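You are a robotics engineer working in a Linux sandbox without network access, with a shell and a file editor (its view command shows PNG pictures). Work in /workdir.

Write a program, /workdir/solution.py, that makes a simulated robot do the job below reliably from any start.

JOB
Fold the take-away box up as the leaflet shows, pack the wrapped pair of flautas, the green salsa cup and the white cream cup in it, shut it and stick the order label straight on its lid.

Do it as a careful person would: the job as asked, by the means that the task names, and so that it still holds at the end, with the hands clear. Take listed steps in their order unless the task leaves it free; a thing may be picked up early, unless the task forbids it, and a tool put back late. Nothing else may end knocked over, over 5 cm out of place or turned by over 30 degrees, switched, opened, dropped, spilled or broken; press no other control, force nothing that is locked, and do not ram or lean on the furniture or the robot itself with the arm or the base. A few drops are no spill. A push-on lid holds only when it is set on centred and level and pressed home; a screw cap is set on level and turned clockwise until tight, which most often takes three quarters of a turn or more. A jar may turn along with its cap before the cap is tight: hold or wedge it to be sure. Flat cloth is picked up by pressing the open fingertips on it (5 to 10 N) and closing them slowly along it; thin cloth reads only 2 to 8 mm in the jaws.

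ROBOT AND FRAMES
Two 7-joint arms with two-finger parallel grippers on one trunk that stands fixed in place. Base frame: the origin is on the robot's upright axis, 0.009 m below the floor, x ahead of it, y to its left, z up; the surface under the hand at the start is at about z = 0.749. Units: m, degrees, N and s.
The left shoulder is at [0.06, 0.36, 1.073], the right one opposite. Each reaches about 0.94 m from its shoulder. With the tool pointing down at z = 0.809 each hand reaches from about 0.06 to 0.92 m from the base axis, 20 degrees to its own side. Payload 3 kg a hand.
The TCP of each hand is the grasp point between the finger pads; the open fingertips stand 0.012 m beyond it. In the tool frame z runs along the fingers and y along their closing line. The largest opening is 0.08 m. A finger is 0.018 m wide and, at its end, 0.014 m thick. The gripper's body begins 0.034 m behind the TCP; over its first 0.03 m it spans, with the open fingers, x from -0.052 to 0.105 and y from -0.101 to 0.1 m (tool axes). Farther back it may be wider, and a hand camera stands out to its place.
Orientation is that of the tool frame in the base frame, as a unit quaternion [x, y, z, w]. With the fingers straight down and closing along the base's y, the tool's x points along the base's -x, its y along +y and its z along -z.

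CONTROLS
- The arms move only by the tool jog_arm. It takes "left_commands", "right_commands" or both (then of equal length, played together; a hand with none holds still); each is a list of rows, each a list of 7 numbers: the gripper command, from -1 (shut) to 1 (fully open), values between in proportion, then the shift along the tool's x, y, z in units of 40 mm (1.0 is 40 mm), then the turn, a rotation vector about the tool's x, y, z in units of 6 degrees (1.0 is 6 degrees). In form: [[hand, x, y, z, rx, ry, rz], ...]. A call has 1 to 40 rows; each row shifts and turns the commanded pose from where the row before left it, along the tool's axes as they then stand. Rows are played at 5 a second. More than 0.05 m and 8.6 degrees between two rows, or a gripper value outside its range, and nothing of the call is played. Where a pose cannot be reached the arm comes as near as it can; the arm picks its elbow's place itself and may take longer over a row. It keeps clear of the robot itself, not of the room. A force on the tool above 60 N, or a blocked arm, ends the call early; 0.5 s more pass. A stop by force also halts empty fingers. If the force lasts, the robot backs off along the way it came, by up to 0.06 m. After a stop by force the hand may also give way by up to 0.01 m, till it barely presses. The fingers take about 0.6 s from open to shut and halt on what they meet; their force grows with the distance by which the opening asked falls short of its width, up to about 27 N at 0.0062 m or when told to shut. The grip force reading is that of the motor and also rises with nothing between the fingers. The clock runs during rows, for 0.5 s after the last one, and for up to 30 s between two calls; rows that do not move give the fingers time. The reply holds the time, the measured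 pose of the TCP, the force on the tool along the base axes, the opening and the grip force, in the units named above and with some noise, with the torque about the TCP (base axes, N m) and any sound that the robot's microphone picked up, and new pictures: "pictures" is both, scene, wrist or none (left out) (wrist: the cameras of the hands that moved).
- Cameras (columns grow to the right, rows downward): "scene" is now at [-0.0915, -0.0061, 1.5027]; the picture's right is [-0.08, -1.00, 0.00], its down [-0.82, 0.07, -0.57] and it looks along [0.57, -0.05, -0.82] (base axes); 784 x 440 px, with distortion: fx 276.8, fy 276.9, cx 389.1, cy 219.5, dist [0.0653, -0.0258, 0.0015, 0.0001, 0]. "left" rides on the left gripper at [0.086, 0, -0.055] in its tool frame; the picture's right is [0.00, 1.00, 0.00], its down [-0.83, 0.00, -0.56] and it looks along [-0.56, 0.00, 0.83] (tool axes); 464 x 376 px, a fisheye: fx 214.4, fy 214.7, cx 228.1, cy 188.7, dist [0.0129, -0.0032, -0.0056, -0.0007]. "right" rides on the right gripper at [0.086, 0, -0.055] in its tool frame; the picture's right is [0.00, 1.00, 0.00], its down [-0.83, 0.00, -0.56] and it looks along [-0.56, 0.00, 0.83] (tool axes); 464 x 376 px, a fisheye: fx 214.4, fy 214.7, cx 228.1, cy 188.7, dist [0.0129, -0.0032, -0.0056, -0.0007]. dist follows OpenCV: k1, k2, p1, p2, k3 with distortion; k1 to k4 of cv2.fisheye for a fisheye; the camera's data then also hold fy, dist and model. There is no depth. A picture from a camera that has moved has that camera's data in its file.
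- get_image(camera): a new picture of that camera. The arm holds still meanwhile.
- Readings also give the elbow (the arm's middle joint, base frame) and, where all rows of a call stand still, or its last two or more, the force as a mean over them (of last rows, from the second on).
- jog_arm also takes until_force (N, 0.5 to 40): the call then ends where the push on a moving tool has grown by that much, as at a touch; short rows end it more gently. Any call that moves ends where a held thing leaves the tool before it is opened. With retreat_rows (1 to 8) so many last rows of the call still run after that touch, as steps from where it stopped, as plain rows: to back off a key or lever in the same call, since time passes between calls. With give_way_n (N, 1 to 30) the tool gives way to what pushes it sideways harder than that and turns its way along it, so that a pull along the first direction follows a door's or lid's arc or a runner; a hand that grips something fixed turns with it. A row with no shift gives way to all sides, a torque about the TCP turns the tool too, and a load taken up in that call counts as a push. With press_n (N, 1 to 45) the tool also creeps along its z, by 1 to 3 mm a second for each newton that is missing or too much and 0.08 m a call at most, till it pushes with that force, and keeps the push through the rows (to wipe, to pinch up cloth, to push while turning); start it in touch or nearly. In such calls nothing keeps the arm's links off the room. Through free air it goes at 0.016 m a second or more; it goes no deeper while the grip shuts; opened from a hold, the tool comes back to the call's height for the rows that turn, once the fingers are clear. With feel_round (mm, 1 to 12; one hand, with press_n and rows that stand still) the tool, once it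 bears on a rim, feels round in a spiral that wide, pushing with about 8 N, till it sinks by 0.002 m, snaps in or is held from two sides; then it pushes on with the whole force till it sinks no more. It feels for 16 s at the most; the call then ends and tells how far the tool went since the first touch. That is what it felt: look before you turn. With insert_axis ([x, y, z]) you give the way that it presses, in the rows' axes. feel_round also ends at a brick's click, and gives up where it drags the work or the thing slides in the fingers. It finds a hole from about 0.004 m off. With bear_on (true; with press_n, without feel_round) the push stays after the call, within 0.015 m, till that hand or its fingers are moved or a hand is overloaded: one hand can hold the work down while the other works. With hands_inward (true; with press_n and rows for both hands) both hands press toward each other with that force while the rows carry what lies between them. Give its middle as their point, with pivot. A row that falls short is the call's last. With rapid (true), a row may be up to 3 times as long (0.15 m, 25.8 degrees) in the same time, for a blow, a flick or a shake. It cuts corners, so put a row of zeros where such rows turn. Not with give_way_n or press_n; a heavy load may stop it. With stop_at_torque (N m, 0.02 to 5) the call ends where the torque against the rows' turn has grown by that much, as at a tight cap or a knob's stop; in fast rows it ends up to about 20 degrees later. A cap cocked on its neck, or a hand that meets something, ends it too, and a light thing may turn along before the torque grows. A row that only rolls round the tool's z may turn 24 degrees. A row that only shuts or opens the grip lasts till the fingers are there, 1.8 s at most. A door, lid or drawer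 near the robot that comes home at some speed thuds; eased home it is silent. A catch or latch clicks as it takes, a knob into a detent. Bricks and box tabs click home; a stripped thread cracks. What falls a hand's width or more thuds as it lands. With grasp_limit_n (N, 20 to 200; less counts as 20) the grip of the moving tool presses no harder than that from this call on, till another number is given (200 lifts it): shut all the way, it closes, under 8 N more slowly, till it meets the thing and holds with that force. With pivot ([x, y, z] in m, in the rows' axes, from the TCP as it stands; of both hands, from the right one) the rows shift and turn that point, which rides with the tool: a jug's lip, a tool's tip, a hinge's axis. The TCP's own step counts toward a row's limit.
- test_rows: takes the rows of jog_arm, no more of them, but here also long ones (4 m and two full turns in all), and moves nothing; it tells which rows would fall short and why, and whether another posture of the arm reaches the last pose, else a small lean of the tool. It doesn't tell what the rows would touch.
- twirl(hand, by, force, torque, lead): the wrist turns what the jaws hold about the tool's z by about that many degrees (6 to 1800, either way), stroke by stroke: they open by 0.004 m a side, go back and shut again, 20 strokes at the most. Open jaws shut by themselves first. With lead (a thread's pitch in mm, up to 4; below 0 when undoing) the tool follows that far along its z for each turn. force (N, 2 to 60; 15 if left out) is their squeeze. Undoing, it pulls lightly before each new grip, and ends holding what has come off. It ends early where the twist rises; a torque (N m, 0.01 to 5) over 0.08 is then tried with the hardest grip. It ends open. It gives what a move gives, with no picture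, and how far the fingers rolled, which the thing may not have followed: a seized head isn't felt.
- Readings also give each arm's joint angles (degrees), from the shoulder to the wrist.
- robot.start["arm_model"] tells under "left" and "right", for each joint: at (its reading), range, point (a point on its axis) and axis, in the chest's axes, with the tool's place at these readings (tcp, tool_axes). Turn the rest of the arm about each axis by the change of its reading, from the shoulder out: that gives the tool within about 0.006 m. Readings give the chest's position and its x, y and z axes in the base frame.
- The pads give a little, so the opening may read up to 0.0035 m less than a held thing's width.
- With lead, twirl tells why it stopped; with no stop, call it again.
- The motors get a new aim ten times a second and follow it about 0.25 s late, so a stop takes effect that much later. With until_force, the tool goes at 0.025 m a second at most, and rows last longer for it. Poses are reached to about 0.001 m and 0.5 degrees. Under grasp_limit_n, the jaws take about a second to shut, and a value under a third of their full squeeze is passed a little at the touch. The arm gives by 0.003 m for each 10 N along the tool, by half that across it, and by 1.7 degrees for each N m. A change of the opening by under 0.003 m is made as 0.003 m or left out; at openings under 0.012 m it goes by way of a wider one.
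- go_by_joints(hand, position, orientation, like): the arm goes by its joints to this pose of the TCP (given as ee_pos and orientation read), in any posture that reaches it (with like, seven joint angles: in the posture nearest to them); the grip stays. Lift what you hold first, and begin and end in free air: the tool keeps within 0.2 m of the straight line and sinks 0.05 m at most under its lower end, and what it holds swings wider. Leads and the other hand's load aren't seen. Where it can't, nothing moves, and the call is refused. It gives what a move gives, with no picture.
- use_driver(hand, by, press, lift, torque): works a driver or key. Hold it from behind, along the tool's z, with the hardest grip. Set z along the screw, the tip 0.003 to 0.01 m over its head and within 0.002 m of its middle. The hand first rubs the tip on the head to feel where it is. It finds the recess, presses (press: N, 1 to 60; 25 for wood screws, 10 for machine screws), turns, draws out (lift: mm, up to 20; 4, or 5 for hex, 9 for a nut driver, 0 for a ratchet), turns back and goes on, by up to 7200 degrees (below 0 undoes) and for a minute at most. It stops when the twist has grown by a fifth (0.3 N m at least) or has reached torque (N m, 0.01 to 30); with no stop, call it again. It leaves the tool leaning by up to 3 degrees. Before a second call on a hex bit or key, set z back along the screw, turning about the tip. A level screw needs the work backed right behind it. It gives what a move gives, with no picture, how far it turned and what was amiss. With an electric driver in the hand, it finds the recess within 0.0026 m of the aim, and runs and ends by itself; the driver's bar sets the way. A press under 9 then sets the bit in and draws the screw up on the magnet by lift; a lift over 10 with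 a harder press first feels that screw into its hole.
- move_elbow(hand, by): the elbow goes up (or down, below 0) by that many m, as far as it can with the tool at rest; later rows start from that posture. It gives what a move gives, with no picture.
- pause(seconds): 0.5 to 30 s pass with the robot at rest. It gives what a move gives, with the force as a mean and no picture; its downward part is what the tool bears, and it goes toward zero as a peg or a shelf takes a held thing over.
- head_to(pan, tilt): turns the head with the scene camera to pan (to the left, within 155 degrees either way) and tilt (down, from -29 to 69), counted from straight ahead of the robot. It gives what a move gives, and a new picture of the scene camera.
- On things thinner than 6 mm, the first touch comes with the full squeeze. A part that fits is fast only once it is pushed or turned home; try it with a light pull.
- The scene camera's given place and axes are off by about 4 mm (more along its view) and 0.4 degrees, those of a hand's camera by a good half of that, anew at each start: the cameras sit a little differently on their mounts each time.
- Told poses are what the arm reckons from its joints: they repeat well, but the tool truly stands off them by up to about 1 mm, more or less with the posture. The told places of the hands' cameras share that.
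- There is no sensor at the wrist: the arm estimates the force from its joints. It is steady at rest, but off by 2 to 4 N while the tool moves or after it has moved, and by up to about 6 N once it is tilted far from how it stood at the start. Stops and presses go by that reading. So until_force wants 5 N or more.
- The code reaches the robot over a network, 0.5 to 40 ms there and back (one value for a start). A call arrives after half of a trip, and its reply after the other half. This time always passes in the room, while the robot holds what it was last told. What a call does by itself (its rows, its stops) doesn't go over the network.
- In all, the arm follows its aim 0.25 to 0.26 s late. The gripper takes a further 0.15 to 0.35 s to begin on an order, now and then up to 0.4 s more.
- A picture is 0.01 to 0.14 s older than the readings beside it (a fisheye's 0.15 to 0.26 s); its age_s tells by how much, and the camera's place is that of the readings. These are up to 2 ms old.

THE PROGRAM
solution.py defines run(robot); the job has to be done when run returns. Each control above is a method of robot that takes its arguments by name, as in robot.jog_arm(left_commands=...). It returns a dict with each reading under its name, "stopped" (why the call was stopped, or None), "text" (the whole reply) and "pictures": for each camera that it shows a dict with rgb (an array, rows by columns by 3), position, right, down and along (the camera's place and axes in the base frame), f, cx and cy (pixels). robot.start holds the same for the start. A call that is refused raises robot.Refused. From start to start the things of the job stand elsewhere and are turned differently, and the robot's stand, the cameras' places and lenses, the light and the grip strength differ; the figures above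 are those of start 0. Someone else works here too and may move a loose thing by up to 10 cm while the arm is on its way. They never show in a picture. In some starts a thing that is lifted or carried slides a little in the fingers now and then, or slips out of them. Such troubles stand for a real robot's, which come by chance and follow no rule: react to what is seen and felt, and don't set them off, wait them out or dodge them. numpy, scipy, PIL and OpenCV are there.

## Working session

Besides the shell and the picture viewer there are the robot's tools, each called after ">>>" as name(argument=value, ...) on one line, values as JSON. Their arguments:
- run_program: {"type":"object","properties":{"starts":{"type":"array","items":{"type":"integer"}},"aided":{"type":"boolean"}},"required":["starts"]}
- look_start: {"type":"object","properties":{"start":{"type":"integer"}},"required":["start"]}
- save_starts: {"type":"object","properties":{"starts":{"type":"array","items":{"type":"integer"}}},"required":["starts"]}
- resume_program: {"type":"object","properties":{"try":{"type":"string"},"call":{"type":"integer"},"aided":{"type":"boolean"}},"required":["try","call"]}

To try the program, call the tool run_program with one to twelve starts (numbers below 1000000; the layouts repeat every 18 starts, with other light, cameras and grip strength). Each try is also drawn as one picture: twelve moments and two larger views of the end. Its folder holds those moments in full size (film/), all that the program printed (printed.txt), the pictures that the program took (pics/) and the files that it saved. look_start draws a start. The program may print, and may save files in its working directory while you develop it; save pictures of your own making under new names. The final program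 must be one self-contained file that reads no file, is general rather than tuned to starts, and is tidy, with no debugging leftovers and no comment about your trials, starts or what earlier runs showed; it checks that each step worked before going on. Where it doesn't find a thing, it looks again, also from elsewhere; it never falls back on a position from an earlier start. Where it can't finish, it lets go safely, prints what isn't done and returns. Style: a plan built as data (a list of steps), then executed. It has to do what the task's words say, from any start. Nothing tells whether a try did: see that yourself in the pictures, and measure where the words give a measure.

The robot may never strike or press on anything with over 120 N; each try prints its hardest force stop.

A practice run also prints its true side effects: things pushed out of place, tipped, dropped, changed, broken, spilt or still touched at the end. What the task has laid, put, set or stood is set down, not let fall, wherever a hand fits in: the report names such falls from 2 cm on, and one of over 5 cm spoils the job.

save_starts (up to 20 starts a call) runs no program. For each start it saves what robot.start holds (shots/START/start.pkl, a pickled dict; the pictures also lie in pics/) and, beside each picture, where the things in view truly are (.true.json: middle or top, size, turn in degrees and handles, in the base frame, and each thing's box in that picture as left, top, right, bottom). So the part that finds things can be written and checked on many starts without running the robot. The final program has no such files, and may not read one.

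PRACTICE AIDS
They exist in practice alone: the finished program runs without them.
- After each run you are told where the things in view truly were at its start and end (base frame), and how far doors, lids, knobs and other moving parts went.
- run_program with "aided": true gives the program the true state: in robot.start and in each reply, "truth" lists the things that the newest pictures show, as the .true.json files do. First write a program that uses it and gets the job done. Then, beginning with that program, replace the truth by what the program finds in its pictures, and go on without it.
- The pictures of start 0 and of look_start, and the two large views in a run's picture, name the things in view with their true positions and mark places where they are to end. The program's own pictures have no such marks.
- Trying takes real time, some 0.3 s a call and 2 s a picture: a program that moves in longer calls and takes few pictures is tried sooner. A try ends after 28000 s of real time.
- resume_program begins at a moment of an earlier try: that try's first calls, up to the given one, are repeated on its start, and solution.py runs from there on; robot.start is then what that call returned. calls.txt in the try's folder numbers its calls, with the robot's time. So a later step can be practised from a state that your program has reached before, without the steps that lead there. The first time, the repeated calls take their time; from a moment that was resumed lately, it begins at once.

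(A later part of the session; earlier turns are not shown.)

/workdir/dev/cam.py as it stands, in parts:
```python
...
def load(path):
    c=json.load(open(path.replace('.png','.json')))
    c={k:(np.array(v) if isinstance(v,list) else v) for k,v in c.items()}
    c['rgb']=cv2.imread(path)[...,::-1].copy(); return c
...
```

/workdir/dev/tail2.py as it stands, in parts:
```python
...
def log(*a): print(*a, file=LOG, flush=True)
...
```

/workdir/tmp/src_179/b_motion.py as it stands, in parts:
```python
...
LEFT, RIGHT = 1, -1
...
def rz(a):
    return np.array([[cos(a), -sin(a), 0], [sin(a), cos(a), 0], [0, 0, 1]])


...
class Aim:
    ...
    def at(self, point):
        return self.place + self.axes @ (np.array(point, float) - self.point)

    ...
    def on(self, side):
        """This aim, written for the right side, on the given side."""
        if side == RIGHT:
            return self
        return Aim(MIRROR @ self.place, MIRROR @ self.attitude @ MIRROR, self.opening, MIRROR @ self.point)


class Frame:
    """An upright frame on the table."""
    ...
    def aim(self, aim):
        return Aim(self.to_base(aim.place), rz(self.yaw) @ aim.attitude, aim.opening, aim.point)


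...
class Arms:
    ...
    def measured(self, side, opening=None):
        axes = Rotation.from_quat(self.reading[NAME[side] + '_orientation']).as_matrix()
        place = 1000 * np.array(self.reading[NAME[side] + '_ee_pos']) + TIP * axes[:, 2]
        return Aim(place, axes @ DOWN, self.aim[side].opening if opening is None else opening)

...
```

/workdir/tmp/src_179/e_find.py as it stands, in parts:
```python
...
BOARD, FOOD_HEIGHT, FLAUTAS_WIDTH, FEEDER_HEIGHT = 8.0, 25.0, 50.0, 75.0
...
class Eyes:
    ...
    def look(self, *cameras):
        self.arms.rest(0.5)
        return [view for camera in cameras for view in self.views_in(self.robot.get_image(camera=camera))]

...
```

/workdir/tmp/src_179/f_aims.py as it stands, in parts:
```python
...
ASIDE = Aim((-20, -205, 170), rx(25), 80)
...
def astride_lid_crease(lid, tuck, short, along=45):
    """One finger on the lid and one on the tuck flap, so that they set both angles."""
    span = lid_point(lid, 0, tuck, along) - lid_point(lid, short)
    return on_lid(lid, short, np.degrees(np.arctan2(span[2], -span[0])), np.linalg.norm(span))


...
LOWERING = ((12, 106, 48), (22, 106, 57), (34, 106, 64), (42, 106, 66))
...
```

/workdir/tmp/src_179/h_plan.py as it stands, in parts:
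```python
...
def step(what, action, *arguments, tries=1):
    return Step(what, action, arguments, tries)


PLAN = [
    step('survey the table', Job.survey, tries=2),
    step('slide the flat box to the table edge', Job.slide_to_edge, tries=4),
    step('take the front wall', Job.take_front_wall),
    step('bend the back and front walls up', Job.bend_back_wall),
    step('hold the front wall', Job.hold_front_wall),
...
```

View /workdir/tmp/v142.png

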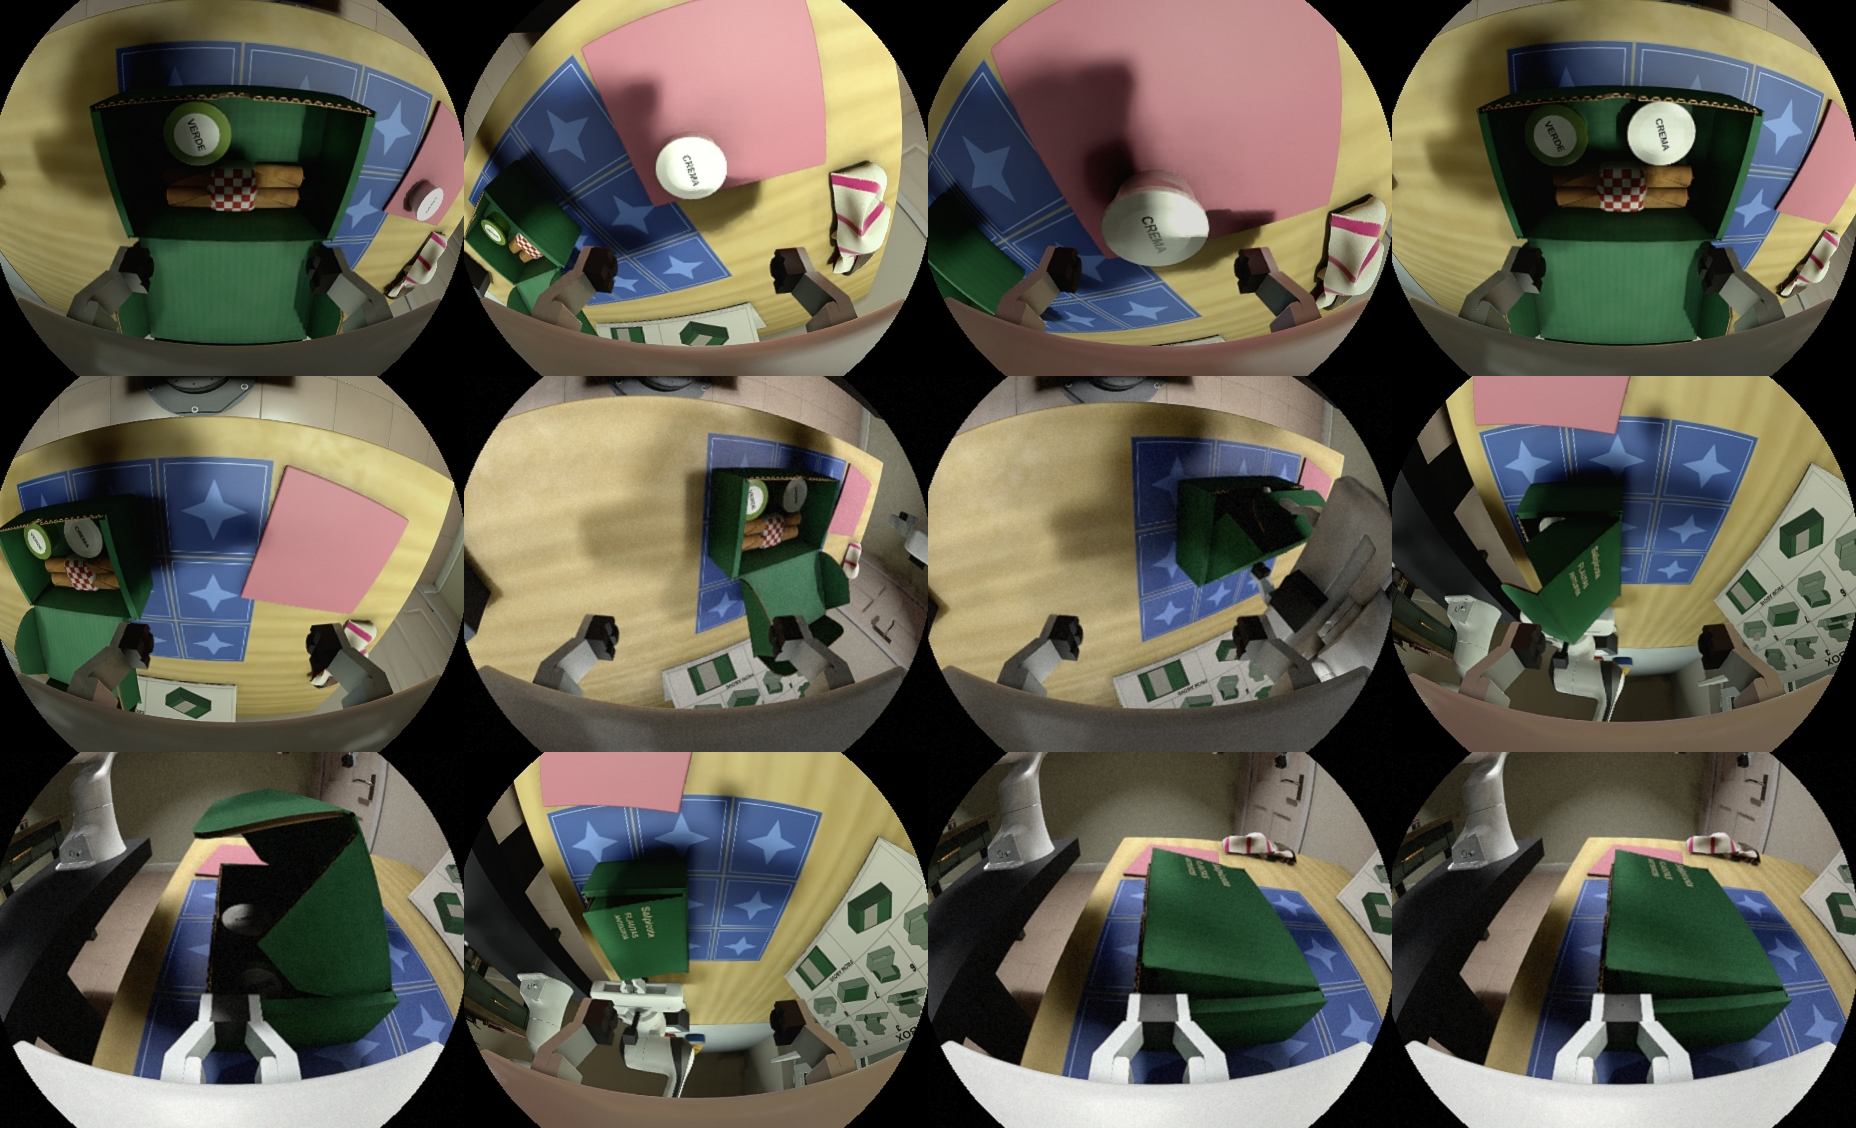

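```bash
cd /workdir && grep -n -A14 "def on_wall_top\|def astride_lid_crease\|def on_lid\|^LOWERING" src/f_aims.py | head -90; cat tmp/exp122.py; cat dev/build.py; cat src/h_plan.py
```

```text
64:def on_wall_top(z, out=0):
65-    """The lower edge of the nearly level fingertips, which leave the inside of the side wall free."""
66-    return Aim((-46, -94.5 - out, z), rx(82) @ rz(-90), 0, (-9, 0, 0))
67-
68-
69-def astride_side(v, z, lean, opening=46, u=-9):
70-    """The outer finger's pad, with the jaws across the side wall."""
71-    return Aim((u, v, z), rx(lean), opening, (0, -opening / 2, 0))
72-
73-
74-def round_side_flap(rise, bend, opening=8, depth=35):
75-    """The jaws loosely round the inner wall, with the outer wall risen and the flap bent by these angles."""
76-    slope = rise + bend
77-    return astride_side(-HALF_WIDTH - WALL * cos(rise) - depth * cos(slope) - 1.3 * sin(slope),
78-                        1.3 + WALL * sin(rise) + depth * sin(slope) - 1.3 * cos(slope), 96 - slope, opening, -5)
--
101:def on_lid(lid, short, lean, opening):
102-    """The far finger on the outside of the lid."""
103-    return Aim(lid_point(lid, short) + NEAR_HOLD, ry(lean) @ rz(90), opening, (0, -opening / 2, 0))
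104-
105-
106-def on_tuck(lid, tuck, along, opening, heel=0.0):
107-    """The near finger on the outside of the tuck flap."""
108-    return Aim(lid_point(lid, 0, tuck, along) + NEAR_HOLD, ry(10) @ rz(90), opening, (0, opening / 2 + heel, 0))
109-
110-
111:def astride_lid_crease(lid, tuck, short, along=45):
112-    """One finger on the lid and one on the tuck flap, so that they set both angles."""
113-    span = lid_point(lid, 0, tuck, along) - lid_point(lid, short)
114-    return on_lid(lid, short, np.degrees(np.arctan2(span[2], -span[0])), np.linalg.norm(span))
115-
116-
117-def upright(u, v, z, opening, yaw=0):
118-    return Aim((u, v, z), rz(yaw), opening)
119-
120-
121-def looking_at(side, place, z):
122-    """In the base frame: the open hand over a place, or beyond it where that is too near the shoulder."""
123-    x, y = place[:2] - SHOULDER[side]
124-    return upright(*SHOULDER[side] + (max(x + 10, np.sqrt(max(350 ** 2 - y ** 2, 0))), y), z, 80)
125-
--
138:LOWERING = ((12, 106, 48), (22, 106, 57), (34, 106, 64), (42, 106, 66))
139-BENDING = ((48, 113, 66), (54, 118, 66))
140-TUCKING = ((60, 118, 66, 45), (65, 117, 66, 41), (70, 113, 66, 33))
141-BESIDE_LID = Aim((70, -150, 215), rx(20) @ rz(90), 80)
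142-OVER_LID = upright(70, -40, 200, 80, 180)
143-CLEAR_OF_SIDE = {RIGHT: (astride_side(-175, 130, 45), at_side_wall(0, -215, 130, 38, 80)),
144-                 LEFT: (astride_side(-250, 125, 25),)}
145-# For the side being folded: the other hand's grip, and the edge and angle by which it tilts the box.
146-HOLDS = {RIGHT: (round_front_wall(0, 90, v=-80, out=27).but((0, 0, 1)), 230, 12),
147-         LEFT: (round_side_wall(0, -32, 27, 0), 99.6, 15)}

def frame_from(job, side, aim):
    m = job.arms.measured(side); a = aim.on(side)
    R = m.attitude @ a.attitude.T; yaw = np.degrees(np.arctan2(R[1, 0], R[0, 0]))
    return Frame(*(m.at(a.point) - rz(yaw) @ a.place), yaw)
def setup(job):
    job.eyes.box = frame_from(job, RIGHT, ASIDE); job.holder = LEFT; job.arms.aim[LEFT].opening = 0
    log('frame', job.eyes.box.origin, job.eyes.box.yaw, 'left frame', vars(frame_from(job, LEFT, HOLDS[RIGHT][0].but((0, 0, -1)))), job.arms.width(LEFT), job.arms.squeeze(LEFT)); z = job.eyes.box.origin[2]
    job.eyes.board = Frame(447, 317, z + BOARD, -78).to_base(rectangle(-90, 90, -95, 95)); job.eyes.label = Frame(583, -401, z + FEEDER_HEIGHT, 15); job.work_x = job.eyes.box.origin[0]
    job.eyes.creases.update({'front': 90, 'back': 60, 'right front ear': 75, 'right back ear': 75}); job.box_moved([RIGHT], 'back')
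PLAN[5] = step('setup', setup); FIRST = 5
_state_line = state_line
def state_line(T, F):
    return _state_line(T, F) + ' ' + ' '.join(short(n) + fmt(F.from_base(1000 * np.array(t['centre']))) for n, t in T.items() if n.endswith('inner wall'))
"""usage: build.py [last=N] [from=RUN:STEP] [verbose=a-b,c] [trust=box,food,label]"""
import sys,glob,base64,pickle
o=dict(a.split('=') for a in sys.argv[1:]); first=0; st=''
if 'from' in o:
    r,first=o['from'].split(':'); first=int(first); d=sorted(glob.glob('/workdir/runs/'+r+'*'))[0]; b=open(d+'/state%02d.pkl'%first,'rb').read(); st=base64.b64encode(b).decode(); print('resume',d.split('/')[-1],'call',pickle.loads(b)[0])
vb=[i for p in o.get('verbose','').split(',') if p for i in range(int(p.split('-')[0]),int(p.split('-')[-1])+1)]
src=''.join(open(f).read() for f in sorted(glob.glob('/workdir/src/*.py')))+open('/workdir/dev/tail2.py').read()
src+='\nFIRST, LAST, VERBOSE, TRUST, STATE = %r\n'%((first,int(o.get('last',99)),vb,o.get('trust','box,food,label').split(','),st),)
open('/workdir/solution.py','w').write(src+(open(o['exp']).read() if 'exp' in o else ''))


# ---------------------------------------------------------------- the plan

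Step = namedtuple('Step', 'what action arguments tries')


def step(what, action, *arguments, tries=1):
    return Step(what, action, arguments, tries)


PLAN = [
    step('survey the table', Job.survey, tries=2),
    step('slide the flat box to the table edge', Job.slide_to_edge, tries=4),
    step('take the front wall', Job.take_front_wall),
    step('bend the back and front walls up', Job.bend_back_wall),
    step('hold the front wall', Job.hold_front_wall),
    step('fold the right ears', Job.fold_ears, RIGHT, tries=2),
    step('raise the right side', Job.raise_side, RIGHT, tries=3),
    step('lock the right side', Job.lock_first_side),
    step('change hands', Job.change_hands),
    step('turn the left arm', Job.turn_left_arm, tries=4),
    step('fold the left ears', Job.fold_ears, LEFT, tries=2),
    step('raise the left side', Job.raise_side, LEFT, tries=3),
    step('lock the left side', Job.lock_second_side),
    step('let go', Job.unclamp, LEFT),
    step('hold the left wall', Job.clamp, LEFT, tries=3),
    step('make room', Job.carry, LEFT, SHUT_BOX, WING_WORK),
    step('fold the right wing', Job.fold_wing, RIGHT, tries=3),
    step('let go', Job.unclamp, LEFT),
    step('hold the right wall', Job.clamp, RIGHT, tries=3),
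    step('make room', Job.carry, RIGHT, OVER_BOARD, WALL_GRIP),
    step('fold the left wing', Job.fold_wing, LEFT, tries=3),
    step('make room', Job.carry, RIGHT, PACKING, WALL_GRIP),
    step('fold the tuck flap', Job.fold_tuck),
    step('let go', Job.unclamp, RIGHT),
    step('pack the flautas', Job.pack_flautas, tries=4),
    step('push the flautas to the back', Job.push_flautas, tries=3),
    step('pack the salsa cup', Job.pack_cup, SALSA, RIGHT, tries=4),
    step('push the salsa cup aside', Job.push_salsa, tries=3),
    step('pack the cream cup', Job.pack_cup, CREAM, LEFT, tries=4),
    step('hold the right wall', Job.clamp, RIGHT, tries=3),
    step('make room', Job.carry, RIGHT, SHUT_BOX, LABEL_WORK),
    step('raise the lid', Job.raise_lid, tries=2),
    step('lower the lid', Job.lower_lid),
    step('hold the box down', Job.hold_down, tries=3),
    step('shut the lid', Job.shut_lid, tries=3),
    step('check the lid', Job.check_lid),
    step('take the label', Job.take_label, tries=2),
    step('lay the label', Job.lay_label),
    step('press the label', Job.press_label, tries=3),
    step('check the lid', Job.check_lid),
]


def perform(job, planned):
    """Tries a step as often as the plan allows. Tells whether it worked."""
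    for attempt in range(planned.tries):
        try:
            if attempt:
                job.back_off()
            planned.action(job, *planned.arguments)
            return True
        except (Trouble, job.robot.Refused, ValueError, cv2.error) as trouble:
            print(f'Trying to {planned.what}: {trouble}')
    return False


def run(robot):
    job = Job(robot)
    for index, planned in enumerate(PLAN):
        if not perform(job, planned):
            print('Not done:', ', '.join(later.what for later in PLAN[index:]))
            perform(job, step('let go', Job.give_up, tries=2))
            return
    print('The box is folded, packed, shut and labelled.')
```

```bash
cd /workdir && for n in 416_left 420_right 424_right 437_left 450_right 462_left 463_right 481_right 494_right; do echo $n; python -c "
import json;d=json.load(open('runs/179_start142/pics/$n.json'));print({k:d[k] for k in ('position','along')})"; done; ls runs/179_start142/film; echo; for n in $(ls runs/179_start141/pics | grep json | tail -32 | head -18); do echo $n $(python -c "
import json;d=json.load(open('runs/179_start141/pics/$n'));print({k:d[k] for k in ('position','along')})"); done
```

```text
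416_left
{'position': [0.3642, -0.068, 0.9326], 'along': [0.5615, 0.0126, -0.8273]}
420_right
{'position': [0.3477, -0.3026, 0.9663], 'along': [0.5585, 0.3612, -0.7468]}
424_right
{'position': [0.32, -0.1667, 0.8862], 'along': [0.6463, 0.014, -0.763]}
437_left
{'position': [0.5196, 0.2321, 0.9847], 'along': [0.0086, -0.8121, -0.5835]}
450_right
{'position': [0.3398, -0.2526, 0.967], 'along': [0.5696, 0.3396, -0.7485]}
462_left
{'position': [0.5306, 0.2344, 0.9829], 'along': [0.0056, -0.811, -0.585]}
463_right
{'position': [0.4171, -0.1681, 0.9023], 'along': [-0.003, 0.7455, -0.6665]}
481_right
{'position': [0.4166, -0.1682, 0.9022], 'along': [-0.0031, 0.7458, -0.6661]}
494_right
{'position': [0.4166, -0.1681, 0.9024], 'along': [-0.0029, 0.7457, -0.6662]}
00_0s.png
01_27s.png
02_66s.png
03_91s.png
04_117s.png
05_167s.png
06_210s.png
07_291s.png
08_366s.png
09_453s.png
10_626s.png
11_670s.png

355_left.json {'position': [0.6383, 0.2373, 0.9148], 'along': [0.2775, -0.4882, -0.8275]}
358_right.json {'position': [0.3476, -0.3319, 0.9665], 'along': [0.564, 0.3551, -0.7455]}
371_left.json {'position': [0.3662, -0.0974, 0.9317], 'along': [0.5638, 0.0032, -0.8259]}
375_left.json {'position': [0.3669, -0.0976, 0.9312], 'along': [0.5625, 0.0098, -0.8268]}
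382_left.json {'position': [0.3669, -0.0977, 0.9324], 'along': [0.5623, 0.0073, -0.8269]}
386_left.json {'position': [0.61, 0.2512, 0.9934], 'along': [0.5654, 0.0032, -0.8248]}
390_left.json {'position': [0.6119, 0.2936, 0.9203], 'along': [0.4933, -0.277, -0.8246]}
393_left.json {'position': [0.6131, 0.2936, 0.85], 'along': [0.491, -0.2766, -0.826]}
411_left.json {'position': [0.6128, 0.2934, 0.9148], 'along': [0.4926, -0.2728, -0.8264]}
415_right.json {'position': [0.3475, -0.3319, 0.9665], 'along': [0.564, 0.3551, -0.7455]}
427_left.json {'position': [0.3678, -0.0978, 0.9324], 'along': [0.5632, 0.0126, -0.8262]}
430_left.json {'position': [0.3353, 0.1012, 0.9527], 'along': [0.5632, 0.0123, -0.8262]}
431_right.json {'position': [0.3475, -0.332, 0.9665], 'along': [0.5642, 0.355, -0.7455]}
435_left.json {'position': [0.3353, 0.1012, 0.9527], 'along': [0.5632, 0.0124, -0.8262]}
436_right.json {'position': [0.3211, -0.1961, 0.8861], 'along': [0.6435, 0.004, -0.7655]}
450_left.json {'position': [0.5215, 0.2327, 0.9829], 'along': [0.0046, -0.814, -0.5809]}
463_right.json {'position': [0.3452, -0.2529, 0.9661], 'along': [0.5657, 0.345, -0.749]}
476_left.json {'position': [0.5254, 0.2301, 0.9835], 'along': [-0.0003, -0.8106, -0.5857]}
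```

```bash
cd /workdir && cat dev/tail2.py && sed -n 90,104p src/f_aims.py && grep -n "NEAR_HOLD" src/*.py
```

```text
# ---- dev only
import pickle, base64, copy, traceback
np.set_printoptions(precision=1, suppress=True, linewidth=200)
LOG = open('log.txt', 'w')
CUR = [0, '']
def log(*a): print(*a, file=LOG, flush=True)
def short(n): return ''.join(w[0] for w in n.split()[2:]).upper()
TRUE_NAME = {FLAUTAS: 'wrapped pair of flautas', SALSA: 'green salsa cup', CREAM: 'white cream cup'}
CREASE = {'front': 'FW', 'back': 'BW', 'lid': 'L', 'tuck': 'TF', **{f'{s} {p}': s[0].upper() + c for s in ('left', 'right') for p, c in
          (('front ear', 'FE'), ('back ear', 'BE'), ('wing', 'LW'), ('outer', 'OW'), ('top', 'WT'), ('inner', 'IW'))}}
class Spy:
    def __init__(s, r): s.r = r; s.n = 0; s.T = {}; s.all = {t['name']: t for t in r.start.get('truth', [])}; s.start = r.start; s.Refused = r.Refused; s.fake = type(r).__name__ == 'Fake'
    def __getattr__(s, k):
        def f(**kw):
            s.n += 1; o = getattr(s.r, k)(**kw)
            if k == 'go_by_joints': log('   by joints', kw['hand'], fmt(o[kw['hand'] + '_joint angles']), o['stopped'])
            if k == 'get_image': s.T.update({t['name']: t for t in o.get('truth', [])}); s.all.update(s.T)
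            return o
        return f
def fmt(a): return '[' + ' '.join('%.0f' % x for x in a) + ']'
def true_box(T, near):
    b = T.get('take-away box'); ang = {short(t['name']): t['now'] for t in T.values() if 'now' in t}
    F = None
    if b and b['tilt'] < 5: F = Frame(*1000 * np.array(b['centre'][:2]), near.origin[2], near.yaw + wrap(b['yaw'] + 90 - near.yaw, 180))
    for n, off in (('front wall', (-61.5, 0)), ('back wall', (61.5, 0)), ('right outer wall', (0, -98.3)), ('left outer wall', (0, 98.3))):
        t = T.get('take-away box ' + n)
        if t and not F and not b:
            yaw = near.yaw + wrap(np.degrees(np.arctan2(t['axis'][1], t['axis'][0])) - near.yaw, 90)
            F = Frame(*(1000 * np.array(t['pivot'][:2]) - rz(yaw)[:2, :2] @ off), near.origin[2], yaw)
    l = T.get('take-away box lid')
    if F and l and 'BW' not in ang:
        d = F.from_base(1000 * np.array(l['pivot'])); ang['BW'] = np.degrees(np.arctan2(d[2] - 1.3, d[0] - 61.5))
    for n in ('left', 'right'):
        e = T.get('take-away box %s back ear' % n)
        if F and e and 'BW' not in ang:
            d = F.from_base(1000 * np.array(e['centre'])); ang['BW'] = np.degrees(np.arctan2(d[2] - 1.3, d[0] - 61.5) - np.arctan2(27.5 * sin(e['now']), 30.7))
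    return F, ang
def state_line(T, F):
    if F is None: return ''
    G, ang = true_box(T, F); b = T.get('take-away box'); o = []
    if b: o.append('box%s y%.0f t%s' % (fmt(F.from_base(1000 * np.array(b['centre']))), wrap(b['yaw'] + 90 - F.yaw, 180), b['tilt']))
    elif G: o.append('box~%s y%.0f' % (fmt(F.from_base(G.origin)[:2]), G.yaw - F.yaw))
    o += sorted('%s=%.0f' % kv for kv in ang.items() if abs(kv[1]) > 1.5 and (abs(kv[1] - 90) > 1.5 or kv[0] in ('BW', 'L')))
    if 'shut' in CUR[1]: o.append('ROW=%.1f' % ang.get('ROW', 0))
    for h in 'LR':
        if h + 'WT' in ang and h + 'IW' in ang and 'lock' in CUR[1] and (h == 'L') == ('left' in CUR[1]):
            a = np.cumsum([ang.get(h + 'OW', 90), ang[h + 'WT'], ang[h + 'IW']]); o.append('tab[%.1f %.1f]' % (98.3 + cos(a) @ (63, 6.7, 62.5), 1.3 + sin(a) @ (63, 6.7, 62.5)))
    for k, n in (*TRUE_NAME.items(), ('label', 'order label')):
        t = T.get(n)
        if t and (np.abs(F.from_base(1000 * np.array(t['centre']))[1]) < 120 or t['tilt'] > 3): o.append('%s%s y%.0f t%s' % (k[:5], fmt(F.from_base(1000 * np.array(t['centre']))), wrap(t['yaw'] + 90 - F.yaw, 180), t['tilt']))
    return ' '.join(o)
def run(robot):
    spy = Spy(robot); job = Job(spy); A, E = job.arms, job.eyes; cur = CUR; looks = []
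    if spy.fake: A.squeeze = lambda s: 2; globals()["need"] = lambda *a: None; E.find_held_flautas = lambda *a: 0; E.find_lid = lambda *a: 0
    move0, look0, box0, food0, label0, fitl0, gauge0 = A.move, E.look, E.find_box, E.find_food, E.find_label, E.fit_label, E.gauge
    def move(paths, frame=BASE, **kw):
        try: return move0(paths, frame, **kw)
        finally:
            known = ('stops so far', 't:', 'left_', 'right_', 'chest', 'head', 'left joints', 'right joints')
            ex = ' | '.join(l[:200] for l in A.reading['text'].split('\n') if l and not l.startswith(known))
            ex = re.sub(r'the force on the tool changed by as much.*', 'TOUCH', ex); o = []
            for h, p in paths.items():
                a = frame.aim(p[-1]); m = A.measured(h); d = frame.from_base(m.at(a.point)) - p[-1].place; f = A.force(h) @ rz(frame.yaw)
                o.append('%s%s%s w%.1f%s%s' % (NAME[h][0].upper(), fmt(p[-1].place), ' d' + fmt(d) if np.abs(d).max() > 1.6 else '', A.width(h), ' g%.0f' % A.reading[NAME[h] + '_grasp_force'] if A.reading[NAME[h] + '_grasp_force'] > 2 and A.width(h) > 4 else '', ' F' + fmt(f) if np.abs(f).max() > 5 else ''))
                print(h, list(m.place), Rotation.from_matrix(m.axes).as_quat().tolist(), list(A.reading[NAME[h] + '_joint angles']), file=open('joints.txt', 'a'))
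            st = ''
            if cur[0] in VERBOSE and not spy.fake:
                spy.T = {}; spy.get_image(camera=NAME[h]); 'shut' in CUR[1] and spy.get_image(camera='right'); st = ':: ' + ('FR' + fmt(A.force(RIGHT)) + ' ') * ('shut' in CUR[1]) + state_line(spy.T, E.box)
            log(' t%.0f' % A.reading['t'], ' '.join(o), ex, st)
    def look(*c):
        spy.T = {}
        if spy.fake: return []
        V = look0(*c); log('   look', len(looks), *c, state_line(spy.T, E.box))
        looks.append(1); hands = {n: vars(A.measured(h, A.width(h))) for h, n in NAME.items()}
        pickle.dump(dict(step=cur[:], pics={v.camera: v.lens for v in V}, hands=hands, T=spy.T, mounts=E.mounts, box=E.box and vars(E.box), creases=E.creases), open('look%03d.pkl' % (len(looks) - 1), 'wb'))
        return V
    def find_box(V, *loose, **kw):
        if spy.fake: E.creases.update({n: E.creases.get(n, 0) for n in loose}); return 0
        old = E.box; oldc = dict(E.creases); G, ang = true_box(spy.T, old)
        try: r = box0(V, *loose, **kw)
        except Trouble as e:
            log('   SIGHT FAILED', e); r = 0
            if 'box' not in TRUST: raise
        log('   box', fmt([*E.box.origin[:2], E.box.yaw]), 'moved %.0f' % r, 'err %s' % np.r_[G.from_base(E.box.origin)[:2], E.box.yaw - G.yaw] if G else '', ' '.join('%s %.0f/%.0f' % (CREASE[n], E.creases.get(n, 0), ang.get(CREASE[n], np.nan)) for n in loose))
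        if 'box' in TRUST:
            E.creases.update({n: ang.get(CREASE[n], oldc.get(n, 0)) for n in loose})
            if not G: E.box = old; r = 0
            elif G.gap(E.box) > 2: E.box = G; r = G.gap(old)
        return r
    def thing(n, z, dy=0):
        t = spy.all.get(n); return t and Frame(*1000 * np.array(t['centre'][:2]), z, t['yaw'] + dy)
    def find_food(V, name, middle, reach, *p):
        G = thing(TRUE_NAME[name], middle[2])
        if G and name != FLAUTAS: G.yaw = 0
        if spy.fake and reach == 15: return None
        if spy.fake: return G if np.linalg.norm(G.origin - middle) < 200 else Frame(*middle, 90)
        F = food0(V, name, middle, reach, *p)
        log('   ' + name, F and fmt([*F.origin[:2], F.yaw]), 'err %s' % np.r_[(F.origin - G.origin)[:2], wrap(F.yaw - G.yaw, 180)] if F and G else '')
        return G if 'food' in TRUST and G and reach != 15 else F
    def label_by(f, z):
        def g(V, *a):
            G = thing('order label', z(*a), 90)
            if spy.fake: return G if cur[1][:3] not in ('pre', 'lay') else a[0]
            F = f(V, *a); log('   label', F and fmt([*F.origin[:2], F.yaw]), 'err %s' % np.r_[(F.origin - G.origin)[:2], wrap(F.yaw - G.yaw, 180)] if F and G else '')
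            return G if 'label' in TRUST and G else F
        return g
    def gauge(V, k):
        if not V: return
        gauge0(V, k); b = spy.all.get('take-away box')
        log('   gauge', np.r_[E.box.origin, E.box.yaw], 'err %s' % np.r_[E.box.origin - 1000 * np.array([*b['centre'][:2], b['foot_top_z'][0]]), wrap(E.box.yaw - b['yaw'] - 90, 180)] if b else '', E.mounts['left'], E.mounts['right'])
    board0 = E.find_board
    def find_board(V, middle, reach=160):
        t = spy.all.get('pink prep board'); G = t and thing('pink prep board', middle[2]).to_base(rectangle(*np.outer(t['size'][:2], (-500, 500)).ravel()))
        if spy.fake: return G
        F = board0(V, middle, reach); log('   board', F is not None and fmt(F.mean(0)), 'err %s' % np.linalg.norm(F[:, None] - G, axis=2).min(1) if t and F is not None else '')
        return G if t and 'food' in TRUST else F
    E.find_board = find_board
    held0 = E.find_held_label
    def find_held_label(V, g):
        if spy.fake: return g
        F = held0(V, g); log('   held', F and np.r_[g.from_base(F.origin)[:2], F.yaw - g.yaw]); return F
    E.find_held_label = find_held_label
    cup0 = E.measure_cup
    def measure_cup(V, F):
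        if spy.fake: return 55
        D = cup0(V, F); t = spy.all.get('green salsa cup'); log('   cup D %.1f' % D, t and 1000 * t['size'][0], len(V)); return D
    E.measure_cup = measure_cup
    A.move, E.look, E.find_box, E.find_food, E.gauge = move, look, find_box, find_food, gauge
    E.find_label, E.fit_label = label_by(label0, lambda m, *r: m[2]), label_by(fitl0, lambda f, *a: f.origin[2])
    enc = lambda o: ('F', vars(o)) if isinstance(o, Frame) else ('A', vars(o)) if isinstance(o, Aim) else {k: enc(v) for k, v in o.items()} if isinstance(o, dict) else [enc(v) for v in o] if isinstance(o, tuple) else o
    def dec(o):
        if isinstance(o, tuple) and isinstance(o[0], str): x = object.__new__({'F': Frame, 'A': Aim}[o[0]]); vars(x).update(o[1]); return x
        return {k: dec(v) for k, v in o.items()} if isinstance(o, dict) else tuple(map(dec, o)) if isinstance(o, list) else o
    parts = lambda: [{k: enc(v) for k, v in vars(o).items() if not callable(v) and k not in ('robot', 'arms', 'eyes', 'reading', 'gauge_views')} for o in (job, A, E)]
    if STATE:
        spy.n, S = pickle.loads(base64.b64decode(STATE))
        for o, s in zip((job, A, E), S): vars(o).update(dec(s))
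    for i, P in list(enumerate(PLAN))[FIRST:LAST + 1]:
        cur[:] = i, P.what; log('== %d %s @%d' % (i, P.what, spy.n)); pickle.dump((spy.n, parts()), open('state%02d.pkl' % i, 'wb'))
        def action(*a):
            try: P.action(*a)
            except Exception as e:
                log('TROUBLE', e if isinstance(e, Trouble) else traceback.format_exc()); look('left', 'right'); raise
        try: ok = perform(job, P._replace(action=action))
        except Exception: ok = False
        if not ok: log('GAVE UP'); perform(job, step('let go', Job.give_up, tries=2)); return
        if i == 0: log('   edge', job.edge.origin, job.edge.yaw)
    log('END', state_line(spy.all, E.box))
    return (62, 0, 64.3) + (119.5 - short) * way(lid) + along * way(lid + tuck) + off * way(lid + tuck - 90)


def round_tuck(lid, tuck, opening=0):
    return Aim(lid_point(lid, 0, tuck, 38, 0), ry(-lid - tuck) @ rx(12) @ rz(90), opening)


def behind_lid(lid):
    return Aim(lid_point(lid) + (0, -20, -14), ry(5), 60, (9, 0, 0))


def on_lid(lid, short, lean, opening):
    """The far finger on the outside of the lid."""
    return Aim(lid_point(lid, short) + NEAR_HOLD, ry(lean) @ rz(90), opening, (0, -opening / 2, 0))

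src/f_aims.py:9:NEAR_HOLD = (0, 45, 0)  # the lid is pushed close to the other hand, or the box would turn about it
src/f_aims.py:103:    return Aim(lid_point(lid, short) + NEAR_HOLD, ry(lean) @ rz(90), opening, (0, -opening / 2, 0))
src/f_aims.py:108:    return Aim(lid_point(lid, 0, tuck, along) + NEAR_HOLD, ry(10) @ rz(90), opening, (0, opening / 2 + heel, 0))
```

```bash
cd /workdir && cat > tmp/exp142.py <<'E'

def frame_from(job, side, aim):
    m = job.arms.measured(side); a = aim.on(side)
    R = m.attitude @ a.attitude.T; yaw = np.degrees(np.arctan2(R[1, 0], R[0, 0]))
    return Frame(*(m.at(a.point) - rz(yaw) @ a.place), yaw)
def setup(job):
    job.eyes.box = frame_from(job, RIGHT, ASIDE); job.holder = None; job.astride = True
    job.arms.aim[LEFT] = job.eyes.box.aim(astride_lid_crease(*LOWERING[-1]).on(LEFT))
    log('frame', job.eyes.box.origin, job.eyes.box.yaw); z = job.eyes.box.origin[2]
    job.eyes.label = Frame(426, -557, z + FEEDER_HEIGHT, -20); job.work_x = job.eyes.box.origin[0]
    job.eyes.creases.update({f'{s} {part}': 90 for s in ('left', 'right') for part in ('front ear', 'back ear', 'outer', 'top', 'inner')}, front=90)
    job.eyes.creases.update({'lid': 42, 'tuck': 106, 'back': 90, 'left wing': 88, 'right wing': 88})
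    job.eyes.look('left', 'right', 'scene')
PLAN[32] = step('setup', setup); FIRST = 32
E
python dev/build.py last=35 verbose=33-34 trust= exp=tmp/exp142.py; sed -n '/def move/,/def play/p' src/b_motion.py | head -70
```

```text
    def move(self, paths, frame=BASE, speed=240.0, wait=0, ease=False, **options):
        """Leads the hands through their lists of aims. Tells whether a touch ended it.

        After a jolt the hands go on once, slowly and feeling for an obstacle. They also go on where a thing is reported
        as lost, which card that slides between open fingers is too: the grips are checked by their width.
        """
        steps = self.steps({side: [frame.aim(aim) for aim in path] for side, path in paths.items()}, speed, ease)
        steps = {side: aims + aims[-1:] * wait for side, aims in steps.items()}
        seeks_touch, jolted = 'until_force' in options, False
        if all(aims[0].opening for aims in steps.values()):
            options['grasp_limit_n'] = NO_LIMIT
        while any(steps.values()):
            commands = {NAME[side] + '_commands': [row(a, b) for a, b in zip([self.aim[side]] + aims, aims[:40])]
                        for side, aims in steps.items()}
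            stop = self.take(self.robot.jog_arm(**commands, **options))
            if not stop:
                for side, aims in steps.items():
                    self.arrive(side, aims[:40])
                steps = {side: aims[40:] for side, aims in steps.items()}
                continue
            asked, self.aim = self.aim, {side: self.measured(side, min(self.width(side), 80.0)) for side in NAME}
            for side in NAME:
                self.aim[side].opening = steps.get(side, [asked[side]])[-1].opening
            if seeks_touch and 'as much as was asked' in stop:
                return True
            if 'passed its limit' in stop and not (jolted or seeks_touch):
                jolted, options['until_force'] = True, 40
            elif 'left the tool' not in stop:
                raise Trouble(stop)
            done = int(re.search(r'row (\d+)', stop).group(1)) if 'row ' in stop else 40
            rest = {side: steps[side][done:] or steps[side][-1:] if side in steps else [asked[side]] for side in NAME}
            steps = self.steps(rest, 25.0 if jolted else max(speed, 60.0))
        return False

    def settle_arm(self, side, aim, like):
        """Takes the hand to an aim by the arm's joints, into a posture like the given one."""
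        stop = self.take(self.robot.go_by_joints(
            hand=NAME[side], position=(aim.at((0, 0, -TIP)) / 1000).tolist(),
            orientation=Rotation.from_matrix(aim.axes).as_quat().tolist(), like=like))
        self.aim[side] = self.measured(side)
        if stop:
            raise Trouble(stop)

    def untwist(self, side):
        """Swings a free arm's elbow back into the upright plane; left alone it wanders into a joint's limit."""
        for _ in range(2):
            shoulder, lift, twist, *rest = map(float, self.reading[NAME[side] + '_joint angles'])
            if abs(twist) > 20:
                with suppress(self.robot.Refused):
                    self.settle_arm(side, self.aim[side], [shoulder + twist, lift, 0.0, *rest])

    def lift_elbow(self, side, twist):
        """Raises an elbow that has swung aside by more than that twist of the upper arm. The hand stays where it is."""
        for _ in range(3):
            if abs(self.reading[NAME[side] + '_joint angles'][2]) > twist:
                self.take(self.robot.move_elbow(hand=NAME[side], by=0.1))
```

>>> resume_program(try="179_start142", call=402, aided=true)

```text
start 142: the program ran to its end; ended at 638 s after 46 calls; force stops 0; side effects: none; picture: runs/180_start142/film.png
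truly, at the start (base frame, m): take-away box middle [0.429, -0.102, 0.738], turned -96.0 degrees; wrapped pair of flautas middle [0.469, 0.309, 0.757], turned -12.0 degrees; take-away box inside top [0.433, -0.103, 0.739], turned -96.0 degrees; green salsa cup middle [0.41, 0.23, 0.758], turned -12.0 degrees; white cream cup middle [0.49, 0.213, 0.758], turned -12.0 degrees; order label middle [0.426, -0.557, 0.811], turned -72.0 degrees; take-away box right lid wing middle [0.602, -0.232, 0.738], turned to 0.0 degrees (shut 90.0, open 0.0); take-away box right back ear middle [0.507, -0.234, 0.738], turned to 0.0 degrees (shut 90.0, open 0.0); take-away box lid middle [0.613, -0.122, 0.738], turned to -0.0 degrees (shut 90.0, open 0.0); take-away box tuck flap middle [0.7, -0.132, 0.738], turned to -0.0 degrees (shut 90.0, open 0.0); take-away box back wall middle [0.522, -0.112, 0.738], turned to -0.0 degrees (shut 90.0, open 0.0); take-away box right outer wall middle [0.415, -0.232, 0.738], turned to 0.0 degrees (shut 90.0, open 0.0); take-away box right wall top middle [0.412, -0.266, 0.738], turned to 0.0 degrees (shut 90.0, open 0.0); take-away box right inner wall middle [0.408, -0.3, 0.738], turned to 0.0 degrees (shut 90.0, open 0.0); pink prep board middle [0.458, 0.258, 0.74], turned -12.0 degrees; take-away box left lid wing middle [0.625, -0.013, 0.738], turned to 0.0 degrees (shut 90.0, open 0.0)
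truly, at the end (base frame, m): order label middle [0.426, -0.557, 0.811], turned -72.0 degrees; take-away box right wall top middle [0.464, -0.113, 0.801], turned to 90.5 degrees (shut 90.0, open 0.0); take-away box lid middle [0.464, -0.018, 0.799], turned to 90.8 degrees (shut 90.0, open 0.0); take-away box left wall top middle [0.463, 0.078, 0.801], turned to 89.2 degrees (shut 90.0, open 0.0); take-away box back wall middle [0.525, -0.017, 0.769], turned to 91.1 degrees (shut 90.0, open 0.0); take-away box right outer wall middle [0.464, -0.116, 0.77], turned to 89.6 degrees (shut 90.0, open 0.0); take-away box right lid wing middle [0.465, -0.105, 0.775], turned to 88.9 degrees (shut 90.0, open 0.0); take-away box right inner wall middle [0.464, -0.109, 0.77], turned to 89.0 degrees (shut 90.0, open 0.0); take-away box left inner wall middle [0.463, 0.074, 0.77], turned to 90.2 degrees (shut 90.0, open 0.0); take-away box left outer wall middle [0.463, 0.081, 0.77], turned to 89.6 degrees (shut 90.0, open 0.0); take-away box tuck flap middle [0.405, -0.018, 0.769], turned to 88.8 degrees (shut 90.0, open 0.0); take-away box front wall middle [0.402, -0.018, 0.769], turned to 89.3 degrees (shut 90.0, open 0.0); pink prep board middle [0.458, 0.258, 0.74], turned -12.0 degrees; label feeder middle [0.451, -0.549, 0.774], turned -72.0 degrees; box leaflet middle [0.892, -0.057, 0.869], turned -93.0 degrees; striped tortilla cloth middle [0.695, 0.37, 0.754], its own corners [[0.8, 0.332, 0.74], [0.75, 0.413, 0.743], [0.646, 0.344, 0.744], [0.732, 0.366, 0.759]], 19% lying open
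truly, parts that move: take-away box right lid wing turns from 90 (shut) to 0 (open) degrees: 0 at the start, -0.4 to 145.2 on the way, 88.9 at the end; take-away box right back ear turns from 90 (shut) to 0 (open) degrees: 0 at the start, 0 to 131.8 on the way, 89.6 at the end; take-away box lid turns from 90 (shut) to 0 (open) degrees: -0 at the start, -99 to 91.1 on the way, 90.8 at the end; take-away box tuck flap turns from 90 (shut) to 0 (open) degrees: -0 at the start, -0 to 123.7 on the way, 88.8 at the end; take-away box back wall turns from 90 (shut) to 0 (open) degrees: -0 at the start, -0 to 135 on the way, 91.1 at the end; take-away box right outer wall turns from 90 (shut) to 0 (open) degrees: 0 at the start, 0 to 90.8 on the way, 89.6 at the end; take-away box right wall top turns from 90 (shut) to 0 (open) degrees: 0 at the start, 0 to 99.2 on the way, 90.5 at the end; take-away box right inner wall turns from 90 (shut) to 0 (open) degrees: 0 at the start, 0 to 108.5 on the way, 89 at the end
```

```bash
cd /workdir && cat runs/180*/log.txt | cut -c1-260
```

```text
== 32 setup @0
frame [449.3 -21.1 736.7] -1.0816272237266877
   look 0 left right scene box[12 3 1] y1 t0 BW=91 L=49 LLW=88 RLW=88 flaut[44 6 15] y2 t0 salsa[-12 -53 16] y-68 t0 cream[-17 36 16] y-70 t0
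== 33 hold the box down @4
 t604 R[-20 -205 170] w79.9  :: box[12 3 1] y1 t0 BW=91 L=49 LLW=88 RLW=88 flaut[44 6 15] y2 t0 salsa[-12 -53 16] y-68 t0 cream[-17 36 16] y-70 t0
   look 1 right box[12 3 1] y1 t0 BW=91 L=49 LLW=88 RLW=88 flaut[44 6 15] y2 t0 salsa[-12 -53 16] y-68 t0 cream[-17 36 16] y-70 t0
   box [458 -18 0] moved 10 err [-3.2 -0.2  0.3] L 51/49 TF 88/88
 t609 R[-46 -94 80] w0.0  :: box[6 0 1] y-0 t0 BW=91 L=51 LLW=88 RLW=88 TF=84 flaut[37 2 15] y1 t0 salsa[-20 -57 16] y-69 t0 cream[-22 33 16] y-71 t0
 t611 R[-46 -94 58] d[0 1 8] w0.0 stopped in row 8 (right hand): TOUCH :: box[7 0 1] y-0 t0 BW=91 L=51 LLW=88 RLW=88 TF=83 flaut[38 2 15] y1 t0 salsa[-20 -57 16] y-69 t0 cream[-22 33 16] y-71 t0
 t612 R[-46 -93 72] d[-0 0 2] w0.0 F[1 -3 9]  :: box[7 0 1] y-0 t0 BW=91 L=50 LLW=88 RLW=88 TF=81 flaut[38 2 15] y1 t0 salsa[-20 -57 16] y-69 t0 cream[-22 33 16] y-71 t0
== 34 shut the lid @14
 t613 R[412 -112 806] d[1 1 5] w0.0 F[1 -5 15]  :: FR[1 -5 15] box[7 0 1] y-0 t0 BW=91 L=50 LLW=88 RLW=88 TF=81 ROW=89.6 flaut[38 2 15] y1 t0 salsa[-20 -57 16] y-69 t0 cream[-22 33 16] y-71 t0
 t616 L[19 -45 97] w61.9  :: FR[2 -4 14] box[7 0 1] y-0 t0 BW=91 L=59 LLW=88 RLW=88 TF=111 ROW=89.6 flaut[38 2 15] y1 t0 salsa[-19 -56 16] y-69 t0 cream[-21 33 16] y-71 t0
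 t617 L[12 -45 84] d[1 -0 3] w62.4 g3 F[-0 -1 5]  :: FR[1 -4 14] box[8 0 1] y-0 t0 BW=91 L=68 TF=105 ROW=89.6 salsa[-19 -56 16] y-69 t0 cream[-21 33 16] y-71 t0
 t619 L[10 -45 79] w79.9  :: FR[0 -4 14] box[6 1 1] y-0 t0 BW=91 L=75 TF=101 ROW=89.6 salsa[-20 -56 16] y-68 t0 cream[-23 33 16] y-70 t0
 t620 L[7 -45 65] d[1 -1 4] w79.2 F[-1 1 11]  :: FR[-0 -4 14] box[6 1 1] y-0 t0 BW=91 L=91 ROW=89.9 salsa[-20 -56 16] y-68 t0 cream[-23 33 16] y-70 t0
 t623 L[7 -45 105] w79.8  :: FR[-0 -4 14] box[6 1 1] y-0 t0 BW=91 L=91 ROW=89.9 salsa[-20 -56 16] y-68 t0 cream[-23 33 16] y-70 t0
 t626 L[70 150 215] d[-1 -3 -1] w79.8  :: FR[0 -3 14] box[6 0 1] y-0 t0 BW=91 L=91 ROW=89.6 salsa[-20 -56 16] y-68 t0 cream[-23 33 16] y-70 t0
   look 2 left right box[6 0 1] y-0 t0 BW=91 L=91 ROW=89.6 salsa[-20 -56 16] y-68 t0 cream[-23 33 16] y-70 t0
   box [467 -15 -0] moved 10 err [ 2.6  2.9 -0.3] L 87/91 TF 63/89
 t632 R[-20 -205 170] w79.9  :: FR[-1 -0 -1] box[-3 -3 1] y0 t0 BW=91 L=91 ROW=89.6 salsa[-28 -59 16] y-68 t0 cream[-32 30 16] y-70 t0
== 35 check the lid @41
 t635 L[70 40 200] d[2 2 -0] w79.8  
   by joints left [32 15 4 119 -2 47 -144] None
   look 3 left right box[-3 -3 1] y0 t0 BW=91 L=91 salsa[-28 -59 16] y-68 t0 cream[-32 30 16] y-70 t0
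   box [462 -19 -0] moved 6 err [-2.  -0.6 -0. ] L 92/91
END box[2 1 1] y0 t0 BW=91 L=91 flaut[34 3 15] y1 t0 salsa[-24 -55 16] y-68 t0 cream[-27 34 16] y-70 t0
```

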